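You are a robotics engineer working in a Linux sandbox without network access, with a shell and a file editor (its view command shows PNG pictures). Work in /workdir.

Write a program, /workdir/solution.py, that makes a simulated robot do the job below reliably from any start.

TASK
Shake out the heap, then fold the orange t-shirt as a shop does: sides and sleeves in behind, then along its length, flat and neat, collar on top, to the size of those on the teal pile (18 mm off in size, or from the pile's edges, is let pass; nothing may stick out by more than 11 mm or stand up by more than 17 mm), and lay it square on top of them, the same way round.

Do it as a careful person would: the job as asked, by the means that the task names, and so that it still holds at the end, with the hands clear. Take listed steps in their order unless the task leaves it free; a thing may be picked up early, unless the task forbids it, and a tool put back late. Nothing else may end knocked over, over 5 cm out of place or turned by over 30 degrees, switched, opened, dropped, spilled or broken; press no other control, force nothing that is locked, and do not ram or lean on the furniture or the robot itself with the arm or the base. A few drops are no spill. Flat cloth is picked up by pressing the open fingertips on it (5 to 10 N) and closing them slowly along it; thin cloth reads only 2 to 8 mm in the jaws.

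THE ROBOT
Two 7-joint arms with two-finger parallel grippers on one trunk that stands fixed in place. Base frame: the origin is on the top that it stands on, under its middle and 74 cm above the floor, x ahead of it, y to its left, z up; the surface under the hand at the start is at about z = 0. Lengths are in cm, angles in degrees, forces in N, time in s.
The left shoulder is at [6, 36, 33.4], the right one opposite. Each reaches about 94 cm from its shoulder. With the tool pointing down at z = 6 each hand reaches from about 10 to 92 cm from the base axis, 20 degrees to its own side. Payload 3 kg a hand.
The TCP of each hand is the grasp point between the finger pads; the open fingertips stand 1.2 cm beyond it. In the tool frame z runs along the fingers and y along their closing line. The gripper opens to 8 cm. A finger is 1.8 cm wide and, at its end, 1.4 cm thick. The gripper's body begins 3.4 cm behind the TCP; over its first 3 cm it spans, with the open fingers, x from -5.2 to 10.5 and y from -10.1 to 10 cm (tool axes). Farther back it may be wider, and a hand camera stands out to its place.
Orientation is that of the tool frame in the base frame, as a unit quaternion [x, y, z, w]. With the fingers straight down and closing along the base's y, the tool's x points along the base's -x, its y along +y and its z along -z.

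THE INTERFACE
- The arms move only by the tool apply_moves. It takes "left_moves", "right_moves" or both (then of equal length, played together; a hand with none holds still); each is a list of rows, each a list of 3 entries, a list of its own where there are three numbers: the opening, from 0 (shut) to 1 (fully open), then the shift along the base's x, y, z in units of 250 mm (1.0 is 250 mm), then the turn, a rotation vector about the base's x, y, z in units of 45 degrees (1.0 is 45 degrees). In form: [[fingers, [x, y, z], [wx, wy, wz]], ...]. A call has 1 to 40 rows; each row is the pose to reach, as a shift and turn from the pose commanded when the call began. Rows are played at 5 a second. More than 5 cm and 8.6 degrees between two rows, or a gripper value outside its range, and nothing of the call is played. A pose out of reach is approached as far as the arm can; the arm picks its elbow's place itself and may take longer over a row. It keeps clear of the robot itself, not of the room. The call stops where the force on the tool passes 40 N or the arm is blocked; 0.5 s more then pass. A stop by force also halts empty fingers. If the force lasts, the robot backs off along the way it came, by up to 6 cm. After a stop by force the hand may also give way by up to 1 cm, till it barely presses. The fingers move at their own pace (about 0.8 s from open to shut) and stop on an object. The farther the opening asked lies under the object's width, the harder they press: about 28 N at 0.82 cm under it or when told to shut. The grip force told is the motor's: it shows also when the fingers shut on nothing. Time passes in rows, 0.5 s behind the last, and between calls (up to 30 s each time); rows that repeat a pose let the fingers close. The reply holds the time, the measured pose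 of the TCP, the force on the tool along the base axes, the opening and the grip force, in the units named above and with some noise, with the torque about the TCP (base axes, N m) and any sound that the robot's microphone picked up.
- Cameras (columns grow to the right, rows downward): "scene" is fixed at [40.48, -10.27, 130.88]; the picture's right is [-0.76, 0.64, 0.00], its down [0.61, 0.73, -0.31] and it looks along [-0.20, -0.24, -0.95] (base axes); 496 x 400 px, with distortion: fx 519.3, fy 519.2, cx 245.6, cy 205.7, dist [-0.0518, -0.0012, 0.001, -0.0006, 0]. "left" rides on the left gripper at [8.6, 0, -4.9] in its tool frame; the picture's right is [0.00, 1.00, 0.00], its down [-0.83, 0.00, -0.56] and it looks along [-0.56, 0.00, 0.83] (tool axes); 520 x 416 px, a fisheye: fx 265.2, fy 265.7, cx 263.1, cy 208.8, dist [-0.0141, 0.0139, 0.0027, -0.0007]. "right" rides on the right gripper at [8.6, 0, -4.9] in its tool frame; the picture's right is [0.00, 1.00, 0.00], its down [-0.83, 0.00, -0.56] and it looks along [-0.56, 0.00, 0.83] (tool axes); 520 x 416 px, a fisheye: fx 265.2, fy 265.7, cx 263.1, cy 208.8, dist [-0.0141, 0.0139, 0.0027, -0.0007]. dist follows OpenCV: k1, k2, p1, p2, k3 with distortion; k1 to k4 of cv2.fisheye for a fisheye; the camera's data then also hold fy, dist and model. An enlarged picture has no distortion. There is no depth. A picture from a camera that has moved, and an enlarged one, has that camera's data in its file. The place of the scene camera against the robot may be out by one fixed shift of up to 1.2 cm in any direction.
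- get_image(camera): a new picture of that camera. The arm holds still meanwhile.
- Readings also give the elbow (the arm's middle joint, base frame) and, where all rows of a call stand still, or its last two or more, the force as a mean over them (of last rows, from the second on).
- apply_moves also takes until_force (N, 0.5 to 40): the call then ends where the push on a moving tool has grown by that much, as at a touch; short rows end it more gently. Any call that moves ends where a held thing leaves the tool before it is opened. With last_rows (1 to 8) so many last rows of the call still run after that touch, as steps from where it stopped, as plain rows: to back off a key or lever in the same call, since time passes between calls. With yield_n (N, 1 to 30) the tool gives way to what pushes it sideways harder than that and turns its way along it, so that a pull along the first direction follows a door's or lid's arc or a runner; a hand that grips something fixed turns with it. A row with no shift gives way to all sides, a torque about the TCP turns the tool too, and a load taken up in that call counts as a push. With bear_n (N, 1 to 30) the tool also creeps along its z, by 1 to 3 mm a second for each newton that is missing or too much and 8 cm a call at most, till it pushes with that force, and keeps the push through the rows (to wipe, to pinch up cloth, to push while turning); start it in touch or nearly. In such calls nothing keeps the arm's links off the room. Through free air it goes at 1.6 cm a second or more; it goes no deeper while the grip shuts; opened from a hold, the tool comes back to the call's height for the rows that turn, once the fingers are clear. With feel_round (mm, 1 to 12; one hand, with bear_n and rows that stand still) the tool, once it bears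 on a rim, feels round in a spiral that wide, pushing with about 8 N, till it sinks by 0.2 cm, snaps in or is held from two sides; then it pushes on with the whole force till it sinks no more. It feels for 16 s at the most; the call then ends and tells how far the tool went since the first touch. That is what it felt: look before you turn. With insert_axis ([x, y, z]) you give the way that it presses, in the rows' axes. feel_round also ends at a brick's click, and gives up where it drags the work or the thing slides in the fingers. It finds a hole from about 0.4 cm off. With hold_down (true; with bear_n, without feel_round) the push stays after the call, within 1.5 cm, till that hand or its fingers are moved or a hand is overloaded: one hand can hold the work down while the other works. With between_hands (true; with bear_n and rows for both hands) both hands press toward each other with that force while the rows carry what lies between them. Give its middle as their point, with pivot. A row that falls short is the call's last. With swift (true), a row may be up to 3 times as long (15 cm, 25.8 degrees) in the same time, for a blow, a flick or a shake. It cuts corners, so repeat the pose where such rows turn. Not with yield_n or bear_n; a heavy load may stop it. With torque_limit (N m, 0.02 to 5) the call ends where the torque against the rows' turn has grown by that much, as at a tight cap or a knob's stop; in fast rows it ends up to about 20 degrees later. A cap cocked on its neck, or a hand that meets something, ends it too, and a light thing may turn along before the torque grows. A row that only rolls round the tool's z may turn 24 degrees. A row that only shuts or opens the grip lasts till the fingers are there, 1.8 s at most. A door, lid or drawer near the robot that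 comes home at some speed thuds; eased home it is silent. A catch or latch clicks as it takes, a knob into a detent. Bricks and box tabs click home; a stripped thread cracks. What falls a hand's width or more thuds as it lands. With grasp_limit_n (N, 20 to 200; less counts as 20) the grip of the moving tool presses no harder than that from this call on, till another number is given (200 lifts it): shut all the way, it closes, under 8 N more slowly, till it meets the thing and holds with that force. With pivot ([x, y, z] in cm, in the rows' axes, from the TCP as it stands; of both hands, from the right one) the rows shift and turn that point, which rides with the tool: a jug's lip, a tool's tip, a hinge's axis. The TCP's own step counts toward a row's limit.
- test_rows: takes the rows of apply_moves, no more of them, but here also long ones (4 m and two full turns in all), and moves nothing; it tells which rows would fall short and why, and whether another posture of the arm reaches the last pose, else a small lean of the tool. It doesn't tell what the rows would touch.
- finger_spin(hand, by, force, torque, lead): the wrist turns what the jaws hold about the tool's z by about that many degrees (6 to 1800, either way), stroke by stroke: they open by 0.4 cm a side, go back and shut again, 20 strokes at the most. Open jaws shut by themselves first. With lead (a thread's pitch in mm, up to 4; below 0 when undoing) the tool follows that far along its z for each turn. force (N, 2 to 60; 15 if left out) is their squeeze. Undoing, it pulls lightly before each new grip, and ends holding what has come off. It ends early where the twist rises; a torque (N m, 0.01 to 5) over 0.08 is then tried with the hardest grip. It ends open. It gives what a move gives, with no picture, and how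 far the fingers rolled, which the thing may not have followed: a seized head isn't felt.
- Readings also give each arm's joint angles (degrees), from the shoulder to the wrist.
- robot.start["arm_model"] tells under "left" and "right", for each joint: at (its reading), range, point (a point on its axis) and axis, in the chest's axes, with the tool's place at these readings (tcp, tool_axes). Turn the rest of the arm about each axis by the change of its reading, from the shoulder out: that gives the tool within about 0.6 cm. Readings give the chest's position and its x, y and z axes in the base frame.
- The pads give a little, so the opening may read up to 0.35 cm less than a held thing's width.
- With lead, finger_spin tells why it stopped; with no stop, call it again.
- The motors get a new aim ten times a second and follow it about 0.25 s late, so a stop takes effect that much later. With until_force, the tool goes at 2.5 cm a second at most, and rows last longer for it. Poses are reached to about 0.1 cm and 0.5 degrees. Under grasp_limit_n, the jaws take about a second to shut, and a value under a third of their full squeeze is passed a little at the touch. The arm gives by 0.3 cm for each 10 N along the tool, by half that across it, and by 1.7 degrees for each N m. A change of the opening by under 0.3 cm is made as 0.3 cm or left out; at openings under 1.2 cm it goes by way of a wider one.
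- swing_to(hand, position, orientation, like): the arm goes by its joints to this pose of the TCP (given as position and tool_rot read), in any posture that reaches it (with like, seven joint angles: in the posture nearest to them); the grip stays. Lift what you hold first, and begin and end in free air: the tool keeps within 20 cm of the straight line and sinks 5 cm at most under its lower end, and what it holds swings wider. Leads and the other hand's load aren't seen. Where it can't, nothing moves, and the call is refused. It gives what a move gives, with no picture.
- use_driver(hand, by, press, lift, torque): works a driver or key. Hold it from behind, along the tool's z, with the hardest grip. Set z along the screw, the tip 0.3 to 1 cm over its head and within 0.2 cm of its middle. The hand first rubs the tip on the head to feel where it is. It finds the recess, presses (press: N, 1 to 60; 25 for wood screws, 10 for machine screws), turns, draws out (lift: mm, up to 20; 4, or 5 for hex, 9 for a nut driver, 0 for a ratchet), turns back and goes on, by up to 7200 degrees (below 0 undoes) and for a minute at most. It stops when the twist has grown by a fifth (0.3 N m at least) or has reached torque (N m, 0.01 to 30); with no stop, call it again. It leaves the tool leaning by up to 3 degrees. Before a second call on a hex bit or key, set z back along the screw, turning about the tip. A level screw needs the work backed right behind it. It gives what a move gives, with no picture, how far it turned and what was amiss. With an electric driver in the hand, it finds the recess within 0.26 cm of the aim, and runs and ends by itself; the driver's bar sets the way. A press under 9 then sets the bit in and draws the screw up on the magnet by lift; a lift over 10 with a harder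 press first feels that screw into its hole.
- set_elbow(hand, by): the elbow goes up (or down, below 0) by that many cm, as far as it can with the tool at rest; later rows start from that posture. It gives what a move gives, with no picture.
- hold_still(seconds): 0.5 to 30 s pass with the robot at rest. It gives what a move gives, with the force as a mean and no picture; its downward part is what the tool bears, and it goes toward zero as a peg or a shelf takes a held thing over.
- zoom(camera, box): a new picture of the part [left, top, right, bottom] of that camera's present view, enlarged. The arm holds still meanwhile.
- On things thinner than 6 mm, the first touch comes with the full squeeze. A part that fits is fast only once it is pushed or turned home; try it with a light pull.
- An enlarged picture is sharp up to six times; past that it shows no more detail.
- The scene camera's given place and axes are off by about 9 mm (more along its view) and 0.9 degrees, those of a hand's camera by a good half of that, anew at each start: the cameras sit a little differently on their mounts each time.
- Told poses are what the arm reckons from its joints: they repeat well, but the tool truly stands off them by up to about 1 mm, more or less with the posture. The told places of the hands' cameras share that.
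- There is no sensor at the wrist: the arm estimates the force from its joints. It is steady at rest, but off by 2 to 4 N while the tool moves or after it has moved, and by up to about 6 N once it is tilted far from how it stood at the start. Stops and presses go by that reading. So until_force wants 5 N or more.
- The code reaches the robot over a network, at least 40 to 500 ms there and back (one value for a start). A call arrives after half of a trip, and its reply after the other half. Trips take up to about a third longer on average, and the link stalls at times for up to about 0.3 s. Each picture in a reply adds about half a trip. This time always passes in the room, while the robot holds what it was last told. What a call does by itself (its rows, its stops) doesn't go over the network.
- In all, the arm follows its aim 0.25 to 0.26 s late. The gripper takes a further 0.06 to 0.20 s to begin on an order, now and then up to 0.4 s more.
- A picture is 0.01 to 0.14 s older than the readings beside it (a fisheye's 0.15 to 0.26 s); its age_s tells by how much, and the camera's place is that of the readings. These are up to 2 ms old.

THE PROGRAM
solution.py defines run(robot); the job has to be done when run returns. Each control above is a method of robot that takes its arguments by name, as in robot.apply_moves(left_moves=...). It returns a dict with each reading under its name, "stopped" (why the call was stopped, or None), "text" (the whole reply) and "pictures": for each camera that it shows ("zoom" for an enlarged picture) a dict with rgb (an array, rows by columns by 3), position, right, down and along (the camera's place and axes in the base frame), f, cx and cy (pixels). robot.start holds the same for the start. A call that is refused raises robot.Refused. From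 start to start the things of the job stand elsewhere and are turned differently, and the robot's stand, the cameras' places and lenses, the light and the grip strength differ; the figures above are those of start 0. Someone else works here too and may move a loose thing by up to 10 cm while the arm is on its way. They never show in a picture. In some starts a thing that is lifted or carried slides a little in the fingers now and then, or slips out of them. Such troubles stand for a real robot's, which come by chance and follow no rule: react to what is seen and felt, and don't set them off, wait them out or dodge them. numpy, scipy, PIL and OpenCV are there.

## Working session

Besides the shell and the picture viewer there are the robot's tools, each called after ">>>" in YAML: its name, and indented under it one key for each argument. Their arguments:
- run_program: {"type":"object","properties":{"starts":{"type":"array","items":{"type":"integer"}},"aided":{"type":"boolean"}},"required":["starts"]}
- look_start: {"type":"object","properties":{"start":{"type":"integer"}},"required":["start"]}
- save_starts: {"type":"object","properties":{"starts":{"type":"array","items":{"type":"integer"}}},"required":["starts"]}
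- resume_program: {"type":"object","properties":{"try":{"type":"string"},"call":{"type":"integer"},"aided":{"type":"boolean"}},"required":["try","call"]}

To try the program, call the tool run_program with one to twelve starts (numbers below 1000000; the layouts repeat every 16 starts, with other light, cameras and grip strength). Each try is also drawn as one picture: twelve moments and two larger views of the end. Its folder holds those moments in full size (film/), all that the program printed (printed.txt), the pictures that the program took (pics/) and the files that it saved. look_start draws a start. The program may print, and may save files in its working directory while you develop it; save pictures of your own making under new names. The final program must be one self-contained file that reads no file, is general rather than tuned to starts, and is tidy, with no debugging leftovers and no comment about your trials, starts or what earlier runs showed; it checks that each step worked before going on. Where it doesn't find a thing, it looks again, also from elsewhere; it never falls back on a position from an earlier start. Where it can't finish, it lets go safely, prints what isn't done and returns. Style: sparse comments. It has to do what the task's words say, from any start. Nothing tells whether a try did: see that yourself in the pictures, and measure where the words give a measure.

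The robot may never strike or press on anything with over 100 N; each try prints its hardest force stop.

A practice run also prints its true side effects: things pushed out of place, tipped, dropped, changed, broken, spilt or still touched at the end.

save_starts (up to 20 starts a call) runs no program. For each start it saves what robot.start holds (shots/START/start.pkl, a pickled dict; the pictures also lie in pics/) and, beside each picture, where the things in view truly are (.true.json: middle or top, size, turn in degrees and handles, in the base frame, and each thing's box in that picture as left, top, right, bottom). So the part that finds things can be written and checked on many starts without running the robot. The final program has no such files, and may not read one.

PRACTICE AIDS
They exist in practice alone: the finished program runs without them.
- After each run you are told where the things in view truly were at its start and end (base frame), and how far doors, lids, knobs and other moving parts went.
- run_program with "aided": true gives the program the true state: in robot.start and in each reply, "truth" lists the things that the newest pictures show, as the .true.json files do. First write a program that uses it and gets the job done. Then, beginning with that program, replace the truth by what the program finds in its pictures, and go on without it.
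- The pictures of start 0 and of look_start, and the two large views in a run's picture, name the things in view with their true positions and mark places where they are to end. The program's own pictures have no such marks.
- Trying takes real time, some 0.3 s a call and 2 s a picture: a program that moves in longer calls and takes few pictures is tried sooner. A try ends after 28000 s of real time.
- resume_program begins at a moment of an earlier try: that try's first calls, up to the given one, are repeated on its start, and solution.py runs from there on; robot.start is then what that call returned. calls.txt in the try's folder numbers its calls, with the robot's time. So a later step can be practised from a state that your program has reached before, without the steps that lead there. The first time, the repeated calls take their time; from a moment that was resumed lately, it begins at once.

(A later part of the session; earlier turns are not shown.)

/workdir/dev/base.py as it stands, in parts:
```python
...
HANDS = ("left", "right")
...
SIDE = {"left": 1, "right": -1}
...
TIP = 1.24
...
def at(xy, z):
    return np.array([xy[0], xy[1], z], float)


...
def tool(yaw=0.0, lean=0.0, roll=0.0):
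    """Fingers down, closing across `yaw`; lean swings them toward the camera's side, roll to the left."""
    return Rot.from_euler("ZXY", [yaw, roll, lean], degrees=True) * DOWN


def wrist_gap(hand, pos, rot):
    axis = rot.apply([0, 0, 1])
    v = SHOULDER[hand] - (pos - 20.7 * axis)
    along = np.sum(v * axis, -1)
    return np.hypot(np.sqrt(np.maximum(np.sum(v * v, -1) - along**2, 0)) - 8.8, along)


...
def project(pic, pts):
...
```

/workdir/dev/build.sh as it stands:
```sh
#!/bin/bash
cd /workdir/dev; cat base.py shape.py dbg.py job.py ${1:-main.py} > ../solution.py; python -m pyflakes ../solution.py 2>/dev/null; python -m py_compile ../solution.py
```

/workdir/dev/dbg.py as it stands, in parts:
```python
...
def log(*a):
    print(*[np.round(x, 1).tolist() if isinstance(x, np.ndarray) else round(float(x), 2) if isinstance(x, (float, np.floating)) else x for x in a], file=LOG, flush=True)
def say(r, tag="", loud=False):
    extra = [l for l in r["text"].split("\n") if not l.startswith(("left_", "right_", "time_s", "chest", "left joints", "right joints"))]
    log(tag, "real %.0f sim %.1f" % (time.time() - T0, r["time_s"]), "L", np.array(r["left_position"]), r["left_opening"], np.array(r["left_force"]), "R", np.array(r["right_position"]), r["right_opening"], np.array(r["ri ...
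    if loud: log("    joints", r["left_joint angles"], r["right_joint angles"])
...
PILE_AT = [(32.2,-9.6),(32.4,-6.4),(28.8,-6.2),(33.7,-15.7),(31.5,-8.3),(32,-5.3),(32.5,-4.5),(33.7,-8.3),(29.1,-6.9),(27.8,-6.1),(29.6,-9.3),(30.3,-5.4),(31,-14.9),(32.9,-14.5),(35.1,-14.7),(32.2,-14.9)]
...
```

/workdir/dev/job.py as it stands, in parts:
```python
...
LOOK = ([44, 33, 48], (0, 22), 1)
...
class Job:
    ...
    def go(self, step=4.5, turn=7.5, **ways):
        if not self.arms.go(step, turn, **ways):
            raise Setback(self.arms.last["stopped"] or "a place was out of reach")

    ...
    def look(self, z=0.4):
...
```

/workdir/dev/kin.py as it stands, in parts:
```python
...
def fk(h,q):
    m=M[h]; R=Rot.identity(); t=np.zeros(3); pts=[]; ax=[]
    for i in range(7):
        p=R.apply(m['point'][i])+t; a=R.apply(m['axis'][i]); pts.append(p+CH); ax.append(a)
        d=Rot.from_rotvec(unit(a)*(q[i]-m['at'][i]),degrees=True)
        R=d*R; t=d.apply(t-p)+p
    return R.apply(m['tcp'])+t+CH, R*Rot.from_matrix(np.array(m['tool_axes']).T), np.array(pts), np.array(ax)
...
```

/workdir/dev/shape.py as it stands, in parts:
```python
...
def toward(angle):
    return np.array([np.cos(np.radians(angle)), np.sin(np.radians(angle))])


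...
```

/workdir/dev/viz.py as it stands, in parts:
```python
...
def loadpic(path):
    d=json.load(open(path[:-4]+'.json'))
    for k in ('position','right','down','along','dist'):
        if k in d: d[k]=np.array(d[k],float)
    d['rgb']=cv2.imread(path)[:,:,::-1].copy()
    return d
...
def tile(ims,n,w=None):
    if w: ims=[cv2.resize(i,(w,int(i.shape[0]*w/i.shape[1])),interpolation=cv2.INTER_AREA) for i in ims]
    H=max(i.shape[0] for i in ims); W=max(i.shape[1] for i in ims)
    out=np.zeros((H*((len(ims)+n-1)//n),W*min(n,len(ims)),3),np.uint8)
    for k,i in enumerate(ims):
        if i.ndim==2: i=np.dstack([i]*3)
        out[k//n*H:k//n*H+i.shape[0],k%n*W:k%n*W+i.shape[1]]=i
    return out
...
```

View /workdir/pics/a.png

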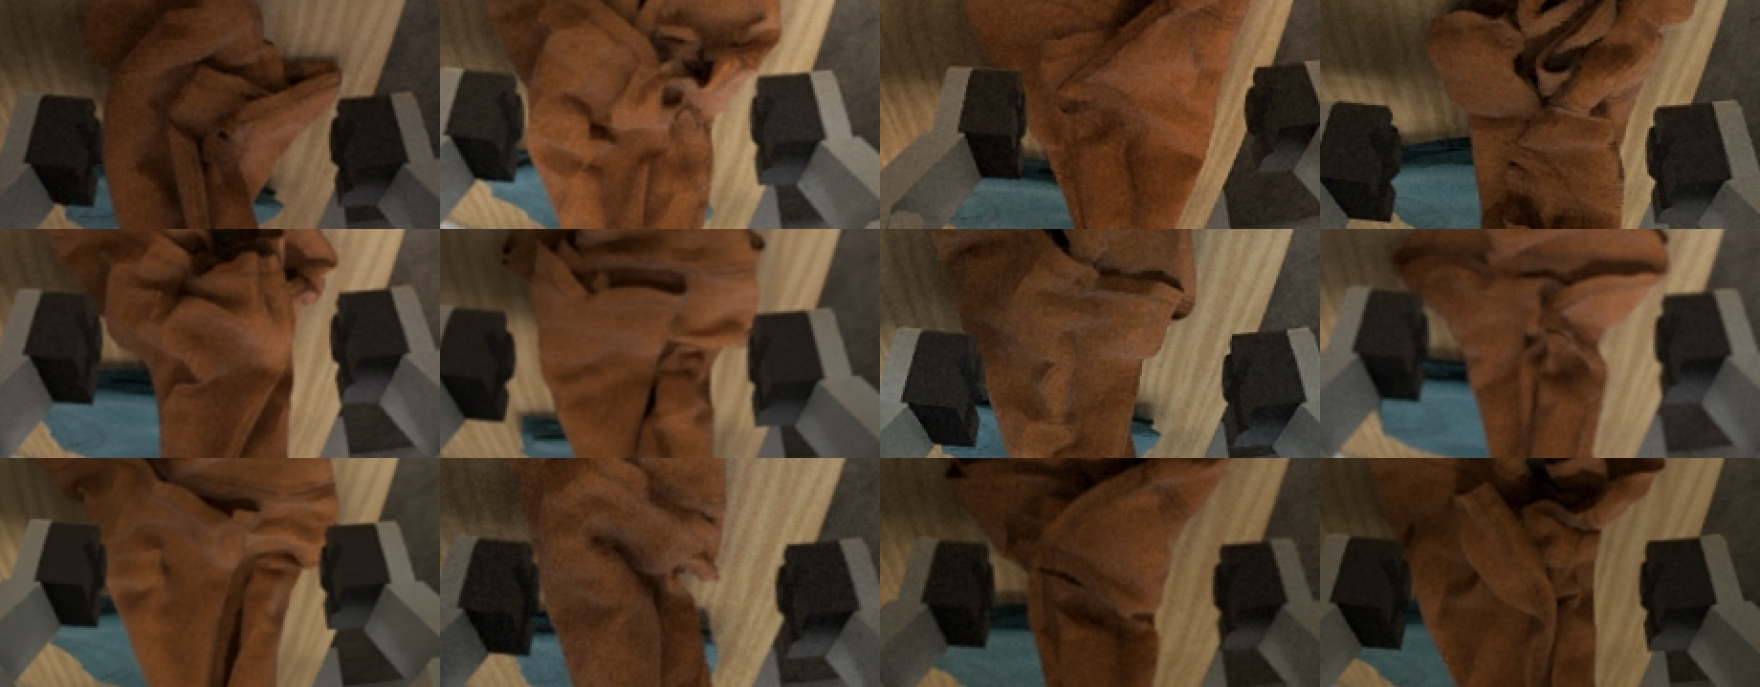

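```bash
cd /workdir; cat > dev/t6.py <<'E'
import sys; sys.path.insert(0,'/workdir/dev')
from viz import *
from base import *
def pad_marks(pic, points):
    red = np.log(pic["rgb"][..., 0] + 8.0)
    rise_v, rise_u = [ndimage.gaussian_filter(red, 1.2, order=o) for o in ((1, 0), (0, 1))]
    top, inner = -ndimage.uniform_filter1d(rise_v, 15, 1), ndimage.uniform_filter1d(rise_u, 13, 0)
    marks = []
    for s, (u, v) in zip((-1, 1), np.round(project(pic, points)).astype(int)):
        V, U = np.mgrid[v - 30:v + 31, u - 30:u + 31]
        score = np.minimum(top[V, U + 15 * s], 0.12) + np.minimum(-s * inner[V + 22, U], 0.12) + 0.2 * (top[V, U + 15 * s] - s * inner[V + 22, U]) - 0.05 * red[V + 14, U + 13 * s]
        k = np.unravel_index(np.argmax(score), score.shape)
        marks.append([U[k], V[k]])
    return np.array(marks, float)
def tool_of(p):
    y=p['right']; R=np.array([-0.827*p['down']-0.562*p['along'], y, -0.562*p['down']+0.827*p['along']]).T
    return p['position']-R@[8.6,0,-4.95], R
if __name__=='__main__':
  ims=[]; out=[]
  for d in sorted(glob.glob('runs/0[12][146]_start*')):
    for f in sorted(glob.glob(d+'/pics/*_left.png')):
        p=loadpic(f)
        if 25<p['position'][2]<29 and abs(p['position'][0]-38)<2:
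            t,R=tool_of(p); pts=t+np.array([[0.9,-2.3,TIP],[0.9,2.3,TIP]])@R.T
            m=pad_marks(p,pts); im=p['rgb'][:,:,::-1].copy()
            for q in m: cv2.drawMarker(im,tuple(int(v) for v in q),(0,255,0),0,14)
            ims.append(im[255:355,160:370]); 
            sol=optimize.least_squares(lambda d:(project(p,pts-R@d)-m).ravel(),np.zeros(3))
            print(d,m.ravel(),project(p,pts).ravel().round(1),sol.x.round(2),np.abs(sol.fun).max().round(1)); out.append(sol.x); break
  print(np.median(out,0),np.mean(out,0),np.std(out,0))
  cv2.imwrite('pics/a.png',tile(ims,6,w=280))
E
python dev/t6.py
```

```text
runs/014_start0 [203. 301. 322. 301.] [201.6 286.1 324.5 286.1] [0.66 0.02 0.22] 0.0
runs/014_start1 [194. 288. 312. 289.] [201.7 286.1 324.6 286.1] [ 0.38  0.41 -0.19] 0.0
runs/014_start10 [225. 287. 340. 284.] [201.6 286.1 324.5 286.1] [ 0.48 -0.8  -0.42] 0.7
runs/014_start11 [189. 304. 320. 305.] [201.7 286.1 324.5 286.1] [-0.05  0.31  0.89] 0.0
runs/014_start2 [203. 283. 323. 282.] [201.6 286.1 324.6 286.1] [ 0.09  0.   -0.26] 0.5
runs/014_start3 [188. 292. 311. 294.] [201.7 286.1 324.6 286.1] [0.15 0.53 0.21] 0.3
runs/014_start4 [202. 304. 329. 305.] [201.7 286.1 324.6 286.1] [ 0.21 -0.09  0.71] 0.6
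runs/014_start5 [206. 282. 325. 284.] [201.6 286.1 324.5 286.1] [ 0.17 -0.09 -0.3 ] 1.1
runs/014_start6 [205. 284. 317. 285.] [201.7 286.1 324.5 286.1] [ 0.72  0.09 -0.68] 0.4
runs/014_start7 [201. 294. 326. 295.] [201.6 286.1 324.5 286.1] [ 0.08 -0.01  0.34] 0.5
runs/014_start8 [209. 294. 324. 295.] [201.7 286.1 324.5 286.1] [ 0.78 -0.14 -0.2 ] 0.7
runs/014_start9 [196. 292. 317. 293.] [201.7 286.1 324.5 286.1] [0.29 0.26 0.08] 0.2
runs/016_start16 [212. 291. 326. 290.] [201.6 286.1 324.5 286.1] [ 0.74 -0.25 -0.37] 0.2
runs/016_start19 [199. 300. 323. 299.] [201.7 286.1 324.6 286.1] [0.28 0.08 0.43] 0.6
runs/016_start21 [194. 305. 321. 305.] [201.7 286.1 324.5 286.1] [0.22 0.21 0.73] 0.3
runs/016_start23 [210. 309. 335. 275.] [201.7 286.1 324.6 286.1] [-0.01 -0.39  0.3 ] 16.6
runs/016_start25 [199. 298. 320. 299.] [201.6 286.1 324.5 286.1] [0.45 0.14 0.25] 0.3
runs/016_start26 [203. 285. 313. 285.] [201.7 286.1 324.6 286.1] [ 0.89  0.22 -0.79] 0.2
runs/021_start0 [203. 301. 322. 301.] [201.7 286.1 324.6 286.1] [0.66 0.02 0.22] 0.0
runs/021_start1 [193. 288. 312. 289.] [201.6 286.1 324.5 286.1] [ 0.31  0.42 -0.13] 0.0
runs/021_start10 [225. 287. 341. 284.] [201.6 286.1 324.5 286.1] [ 0.41 -0.81 -0.36] 0.6
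runs/021_start11 [189. 304. 320. 305.] [201.6 286.1 324.6 286.1] [-0.05  0.31  0.89] 0.0
runs/021_start2 [203. 283. 322. 282.] [201.7 286.1 324.6 286.1] [ 0.16  0.02 -0.31] 0.5
runs/021_start3 [188. 292. 311. 294.] [201.6 286.1 324.5 286.1] [0.15 0.53 0.21] 0.3
runs/021_start4 [202. 304. 329. 305.] [201.7 286.1 324.6 286.1] [ 0.21 -0.09  0.71] 0.6
runs/021_start5 [206. 282. 325. 284.] [201.7 286.2 324.6 286.2] [ 0.17 -0.09 -0.3 ] 1.1
runs/021_start6 [205. 284. 317. 285.] [201.6 286.1 324.5 286.1] [ 0.72  0.09 -0.68] 0.4
runs/021_start7 [201. 294. 326. 295.] [201.7 286.1 324.6 286.1] [ 0.08 -0.01  0.34] 0.5
runs/021_start8 [209. 294. 324. 295.] [201.7 286.1 324.6 286.1] [ 0.78 -0.14 -0.2 ] 0.7
runs/021_start9 [196. 292. 317. 293.] [201.6 286.1 324.6 286.1] [0.29 0.26 0.08] 0.2
[0.28319479 0.02430828 0.0805558 ] [0.34792436 0.0339288  0.04674823] [0.27117863 0.31221164 0.45799743]
```

View /workdir/pics/a.png

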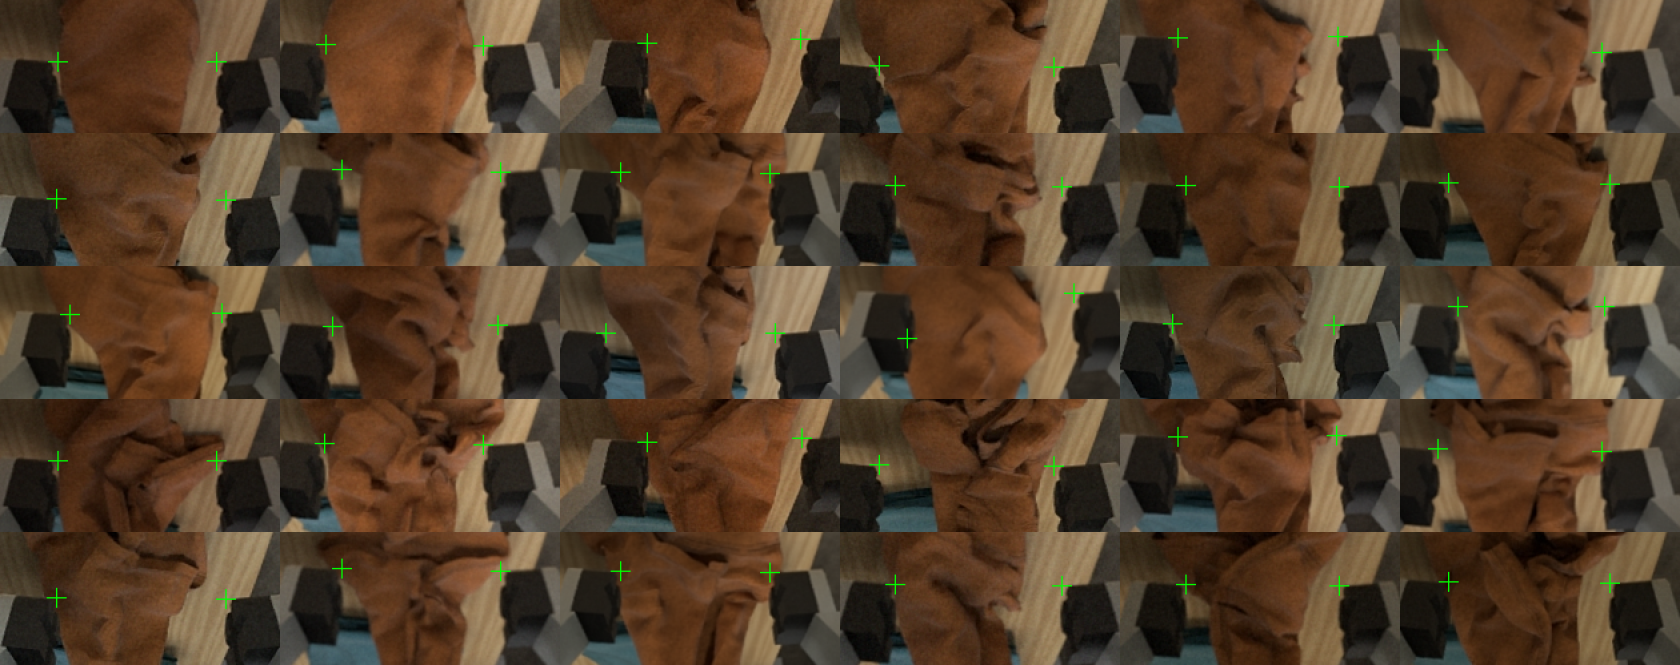

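```bash
cd /workdir; python - <<'E'
import sys; sys.path.insert(0,'dev')
from kin import *
print(M['left']['range'],M['right']['range'])
for q4 in (160,166,170,173,175):
    q=[60,0,0,q4,0,30,-100]; p,r,P,A=fk('right',q); print(q4,wrist_gap('right',p,r).round(1),np.linalg.norm(P[4]-P[0]).round(1))
E
cat > dev/res.py <<'E'


YAWS = [72,115,95,91,75,78,107,92,117,111,78,116,82,70,91,121]
def run(robot):
    job = Job(robot)
    arms = job.arms
    job.go(left=[LOOK], right=[([36, -45, 35], (0, 20), 1)])
    job.look()
    job.go(left=[([48, 18, 26], (-82, 0, -22), 0)], right=[([34, 0, 30], (98, 0, -22), 0)])
    job.go(right=[([29.8, 15.4, 26],)])
    say(arms.last, "at", True)
    def rows(h, poses):
        return [[0.0, ((p - arms.pos[h]) / 25).tolist(), ((r * arms.rot[h].inv()).as_rotvec(degrees=True) / 45).tolist()] for p, r in poses]
    for k in (12, 13, 3, 15, 14, 0, 2, 9, 8, 11, 6, 4):
        c, yaw = np.array(PILE_AT[k]), YAWS[k]
        along = toward(yaw - 90)
        for rr, rp, lr, lp in ((14, 6, 28, 6), (14, 14, 28, 6), (5, 14, 35, 10), (5, 22, 35, 14), (-3, 22, 40, 14), (14, 30, 28, 20)):
            def pose(h, xy, z, y, f):
                roll = 22 + ((lr, rr)[h == "right"] - 22) * f; pitch = (lp, rp)[h == "right"] * f
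                return at(xy + SIDE[h] * 9.3 * toward(y), z), tool(y - 90 * SIDE[h], pitch * SIDE[h], -roll)
            over, end, s = c + along * 12, c - along * 4.5, np.array([38.9, 16.7])
            way = [(s + (over - s) * t, 26, 8 + (yaw - 8) * t, 0.4 * t) for t in (0.25, 0.5, 0.75, 1)] + [(over, 21, yaw, 0.5), (end + along * 6, 13, yaw, 0.8), (end, 9, yaw, 1), (end, 7.3, yaw, 1)]
            r = robot.test_rows(**{h + "_moves": rows(h, [pose(h, *w) for w in way]) for h in HANDS})
            log(k, rr, rp, lr, lp, "gaps", *[wrist_gap(h, *pose(h, *way[-1])) for h in HANDS], r["text"].replace("\n", " | ")[:330])
E
dev/build.sh res.py
```

```text
[[-164.0, 164.0], [-99.0, 99.0], [-164.0, 164.0], [6.0, 174.0], [-164.0, 164.0], [-33.0, 179.0], [-209.0, 119.0]] [[-164.0, 164.0], [-99.0, 99.0], [-164.0, 164.0], [6.0, 174.0], [-164.0, 164.0], [-33.0, 179.0], [-209.0, 119.0]]
160 29.2 29.2
166 25.8 25.8
170 23.5 23.5
173 21.8 21.8
175 20.7 20.7
```

>>> run_program:
  starts: [2]
  aided: true

```text
start 2: the program ran to its end; ended at 15 s after 77 calls; force stops 0; side effects: none; picture: runs/032_start2/film.png
truly, at the start (base frame, cm): orange t-shirt middle [26.2, -45.4, 3.6], its own corners (two of the hem, then the upper outer ends) [[26.6, -38.1, 0.3], [28.3, -46.6, 2.0], [16.1, -47.0, 0.1], [33.9, -40.0, 0.1]], the middle of its top edge [21.4, -54.7, 0.3], 17% lying open; folded teal t-shirt middle [28.8, -6.2, 3.1], turned 95.0 degrees; folded teal t-shirt middle [27.6, -7.0, 1.0], turned 93.0 degrees
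truly, at the end (base frame, cm): orange t-shirt middle [26.2, -45.4, 3.6], its own corners (two of the hem, then the upper outer ends) [[26.6, -38.1, 0.3], [28.3, -46.6, 2.0], [16.1, -47.0, 0.1], [33.9, -40.0, 0.1]], the middle of its top edge [21.4, -54.7, 0.3], 17% lying open; folded teal t-shirt middle [28.8, -6.2, 3.1], turned 95.0 degrees; folded teal t-shirt middle [27.6, -7.0, 1.0], turned 93.0 degrees
```

```bash
cd /workdir; R=$(ls runs | tail -1); echo $R; cat runs/$R/log.txt | cut -c1-330
```

```text
032_start2
   truth [[26.6, -38.1, 0.3], [28.3, -46.6, 2.0], [16.1, -47.0, 0.1], [33.9, -40.0, 0.1], [21.4, -54.7, 0.3]] open 0.17 top 13.2
at real 14 sim 9.8 L [48.0, 18.0, 26.0] 0.0 [-0.7, -0.4, 0.8] R [29.8, 15.4, 26.0] 0.0 [-0.7, -4.4, 1.4] 
    joints [31.2, 0.8, -11.9, 126.4, 10.5, 72.9, -67.6] [1.3, 12.0, 69.2, 126.4, -43.9, 46.8, 1.5]
12 14 6 28 6 gaps 33.58 14.53 right hand would fall short: row 7, 8 (row 7: joint 4, 7 at its end (1 is at the shoulder); short by 6.0 cm and 1.0 degrees; another posture of the arm reaches the last pose)
12 14 14 28 6 gaps 33.58 16.74 right hand would fall short: row 7, 8 (row 7: joint 4, 7 at its end (1 is at the shoulder); short by 2.0 cm and 1.0 degrees; another posture of the arm reaches the last pose)
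12 5 14 35 10 gaps 33.6 17.93 every row is in reach
12 5 22 35 14 gaps 34.51 20.5 every row is in reach
12 -3 22 40 14 gaps 34.07 21.88 every row is in reach
12 14 30 28 20 gaps 36.94 22.25 every row is in reach
13 14 6 28 6 gaps 36.87 14.65 right hand would fall short: row 7, 8 (row 7: joint 4 at its end (1 is at the shoulder); short by 7.3 cm and 2.0 degrees; another posture of the arm reaches the last pose)
13 14 14 28 6 gaps 36.87 16.33 right hand would fall short: row 7, 8 (row 7: joint 4 at its end (1 is at the shoulder); short by 3.2 cm and 1.0 degrees; another posture of the arm reaches the last pose)
13 5 14 35 10 gaps 37.51 18.0 every row is in reach
13 5 22 35 14 gaps 38.76 20.13 every row is in reach
13 -3 22 40 14 gaps 38.52 21.94 every row is in reach
13 14 30 28 20 gaps 41.29 21.04 every row is in reach
3 14 6 28 6 gaps 34.5 18.39 right hand would fall short: row 7, 8 (row 7: joint 4, 7 at its end (1 is at the shoulder); short by 1.3 cm and 0.0 degrees; another posture of the arm reaches the last pose)
3 14 14 28 6 gaps 34.5 21.06 every row is in reach
3 5 14 35 10 gaps 34.25 21.69 every row is in reach
3 5 22 35 14 gaps 34.96 24.58 every row is in reach
3 -3 22 40 14 gaps 34.46 25.45 every row is in reach
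3 14 30 28 20 gaps 37.22 27.07 every row is in reach
15 14 6 28 6 gaps 33.2 24.24 every row is in reach
15 14 14 28 6 gaps 33.2 27.06 every row is in reach
15 5 14 35 10 gaps 32.66 26.22 every row is in reach
15 5 22 35 14 gaps 32.68 29.23 every row is in reach
15 -3 22 40 14 gaps 32.62 28.82 every row is in reach
15 14 30 28 20 gaps 33.32 33.02 every row is in reach
14 14 6 28 6 gaps 34.5 19.93 every row is in reach
14 14 14 28 6 gaps 34.5 22.61 every row is in reach
14 5 14 35 10 gaps 34.31 23.3 every row is in reach
14 5 22 35 14 gaps 35.07 26.19 every row is in reach
14 -3 22 40 14 gaps 34.57 27.1 every row is in reach
14 14 30 28 20 gaps 37.38 28.6 every row is in reach
0 14 6 28 6 gaps 32.5 16.69 every row is in reach
0 14 14 28 6 gaps 32.5 18.14 every row is in reach
0 5 14 35 10 gaps 33.23 20.04 every row is in reach
0 5 22 35 14 gaps 34.48 21.92 every row is in reach
0 -3 22 40 14 gaps 34.31 23.93 every row is in reach
0 14 30 28 20 gaps 36.95 22.34 every row is in reach
2 14 6 28 6 gaps 24.23 18.9 every row is in reach
2 14 14 28 6 gaps 24.23 21.16 every row is in reach
2 5 14 35 10 gaps 24.06 22.53 every row is in reach
2 5 22 35 14 gaps 24.6 25.07 every row is in reach
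2 -3 22 40 14 gaps 24.25 26.55 every row is in reach
2 14 30 28 20 gaps 26.51 26.61 every row is in reach
9 14 6 28 6 gaps 23.64 21.28 every row is in reach
9 14 14 28 6 gaps 23.64 24.0 every row is in reach
9 5 14 35 10 gaps 23.46 24.61 every row is in reach
9 5 22 35 14 gaps 23.49 27.54 every row is in reach
9 -3 22 40 14 gaps 23.48 28.36 every row is in reach
9 14 30 28 20 gaps 24.26 30.05 every row is in reach
8 14 6 28 6 gaps 25.09 23.32 every row is in reach
8 14 14 28 6 gaps 25.09 26.17 every row is in reach
8 5 14 35 10 gaps 24.9 26.33 every row is in reach
8 5 22 35 14 gaps 24.9 29.36 every row is in reach
8 -3 22 40 14 gaps 25.0 29.8 every row is in reach
8 14 30 28 20 gaps 25.41 32.34 every row is in reach
11 14 6 28 6 gaps 24.26 24.83 every row is in reach
11 14 14 28 6 gaps 24.26 27.68 every row is in reach
11 5 14 35 10 gaps 24.08 27.96 every row is in reach
11 5 22 35 14 gaps 24.09 30.98 every row is in reach
11 -3 22 40 14 gaps 24.12 31.5 every row is in reach
11 14 30 28 20 gaps 24.76 33.84 every row is in reach
6 14 6 28 6 gaps 24.33 25.08 every row is in reach
6 14 14 28 6 gaps 24.33 27.81 every row is in reach
6 5 14 35 10 gaps 24.05 28.55 every row is in reach
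6 5 22 35 14 gaps 24.35 31.46 every row is in reach
6 -3 22 40 14 gaps 24.07 32.37 every row is in reach
6 14 30 28 20 gaps 25.85 33.83 every row is in reach
4 14 6 28 6 gaps 30.43 17.16 every row is in reach
4 14 14 28 6 gaps 30.43 18.68 every row is in reach
4 5 14 35 10 gaps 31.04 20.57 every row is in reach
4 5 22 35 14 gaps 32.24 22.49 every row is in reach
4 -3 22 40 14 gaps 32.03 24.48 every row is in reach
4 14 30 28 20 gaps 34.7 22.95 every row is in reach
```

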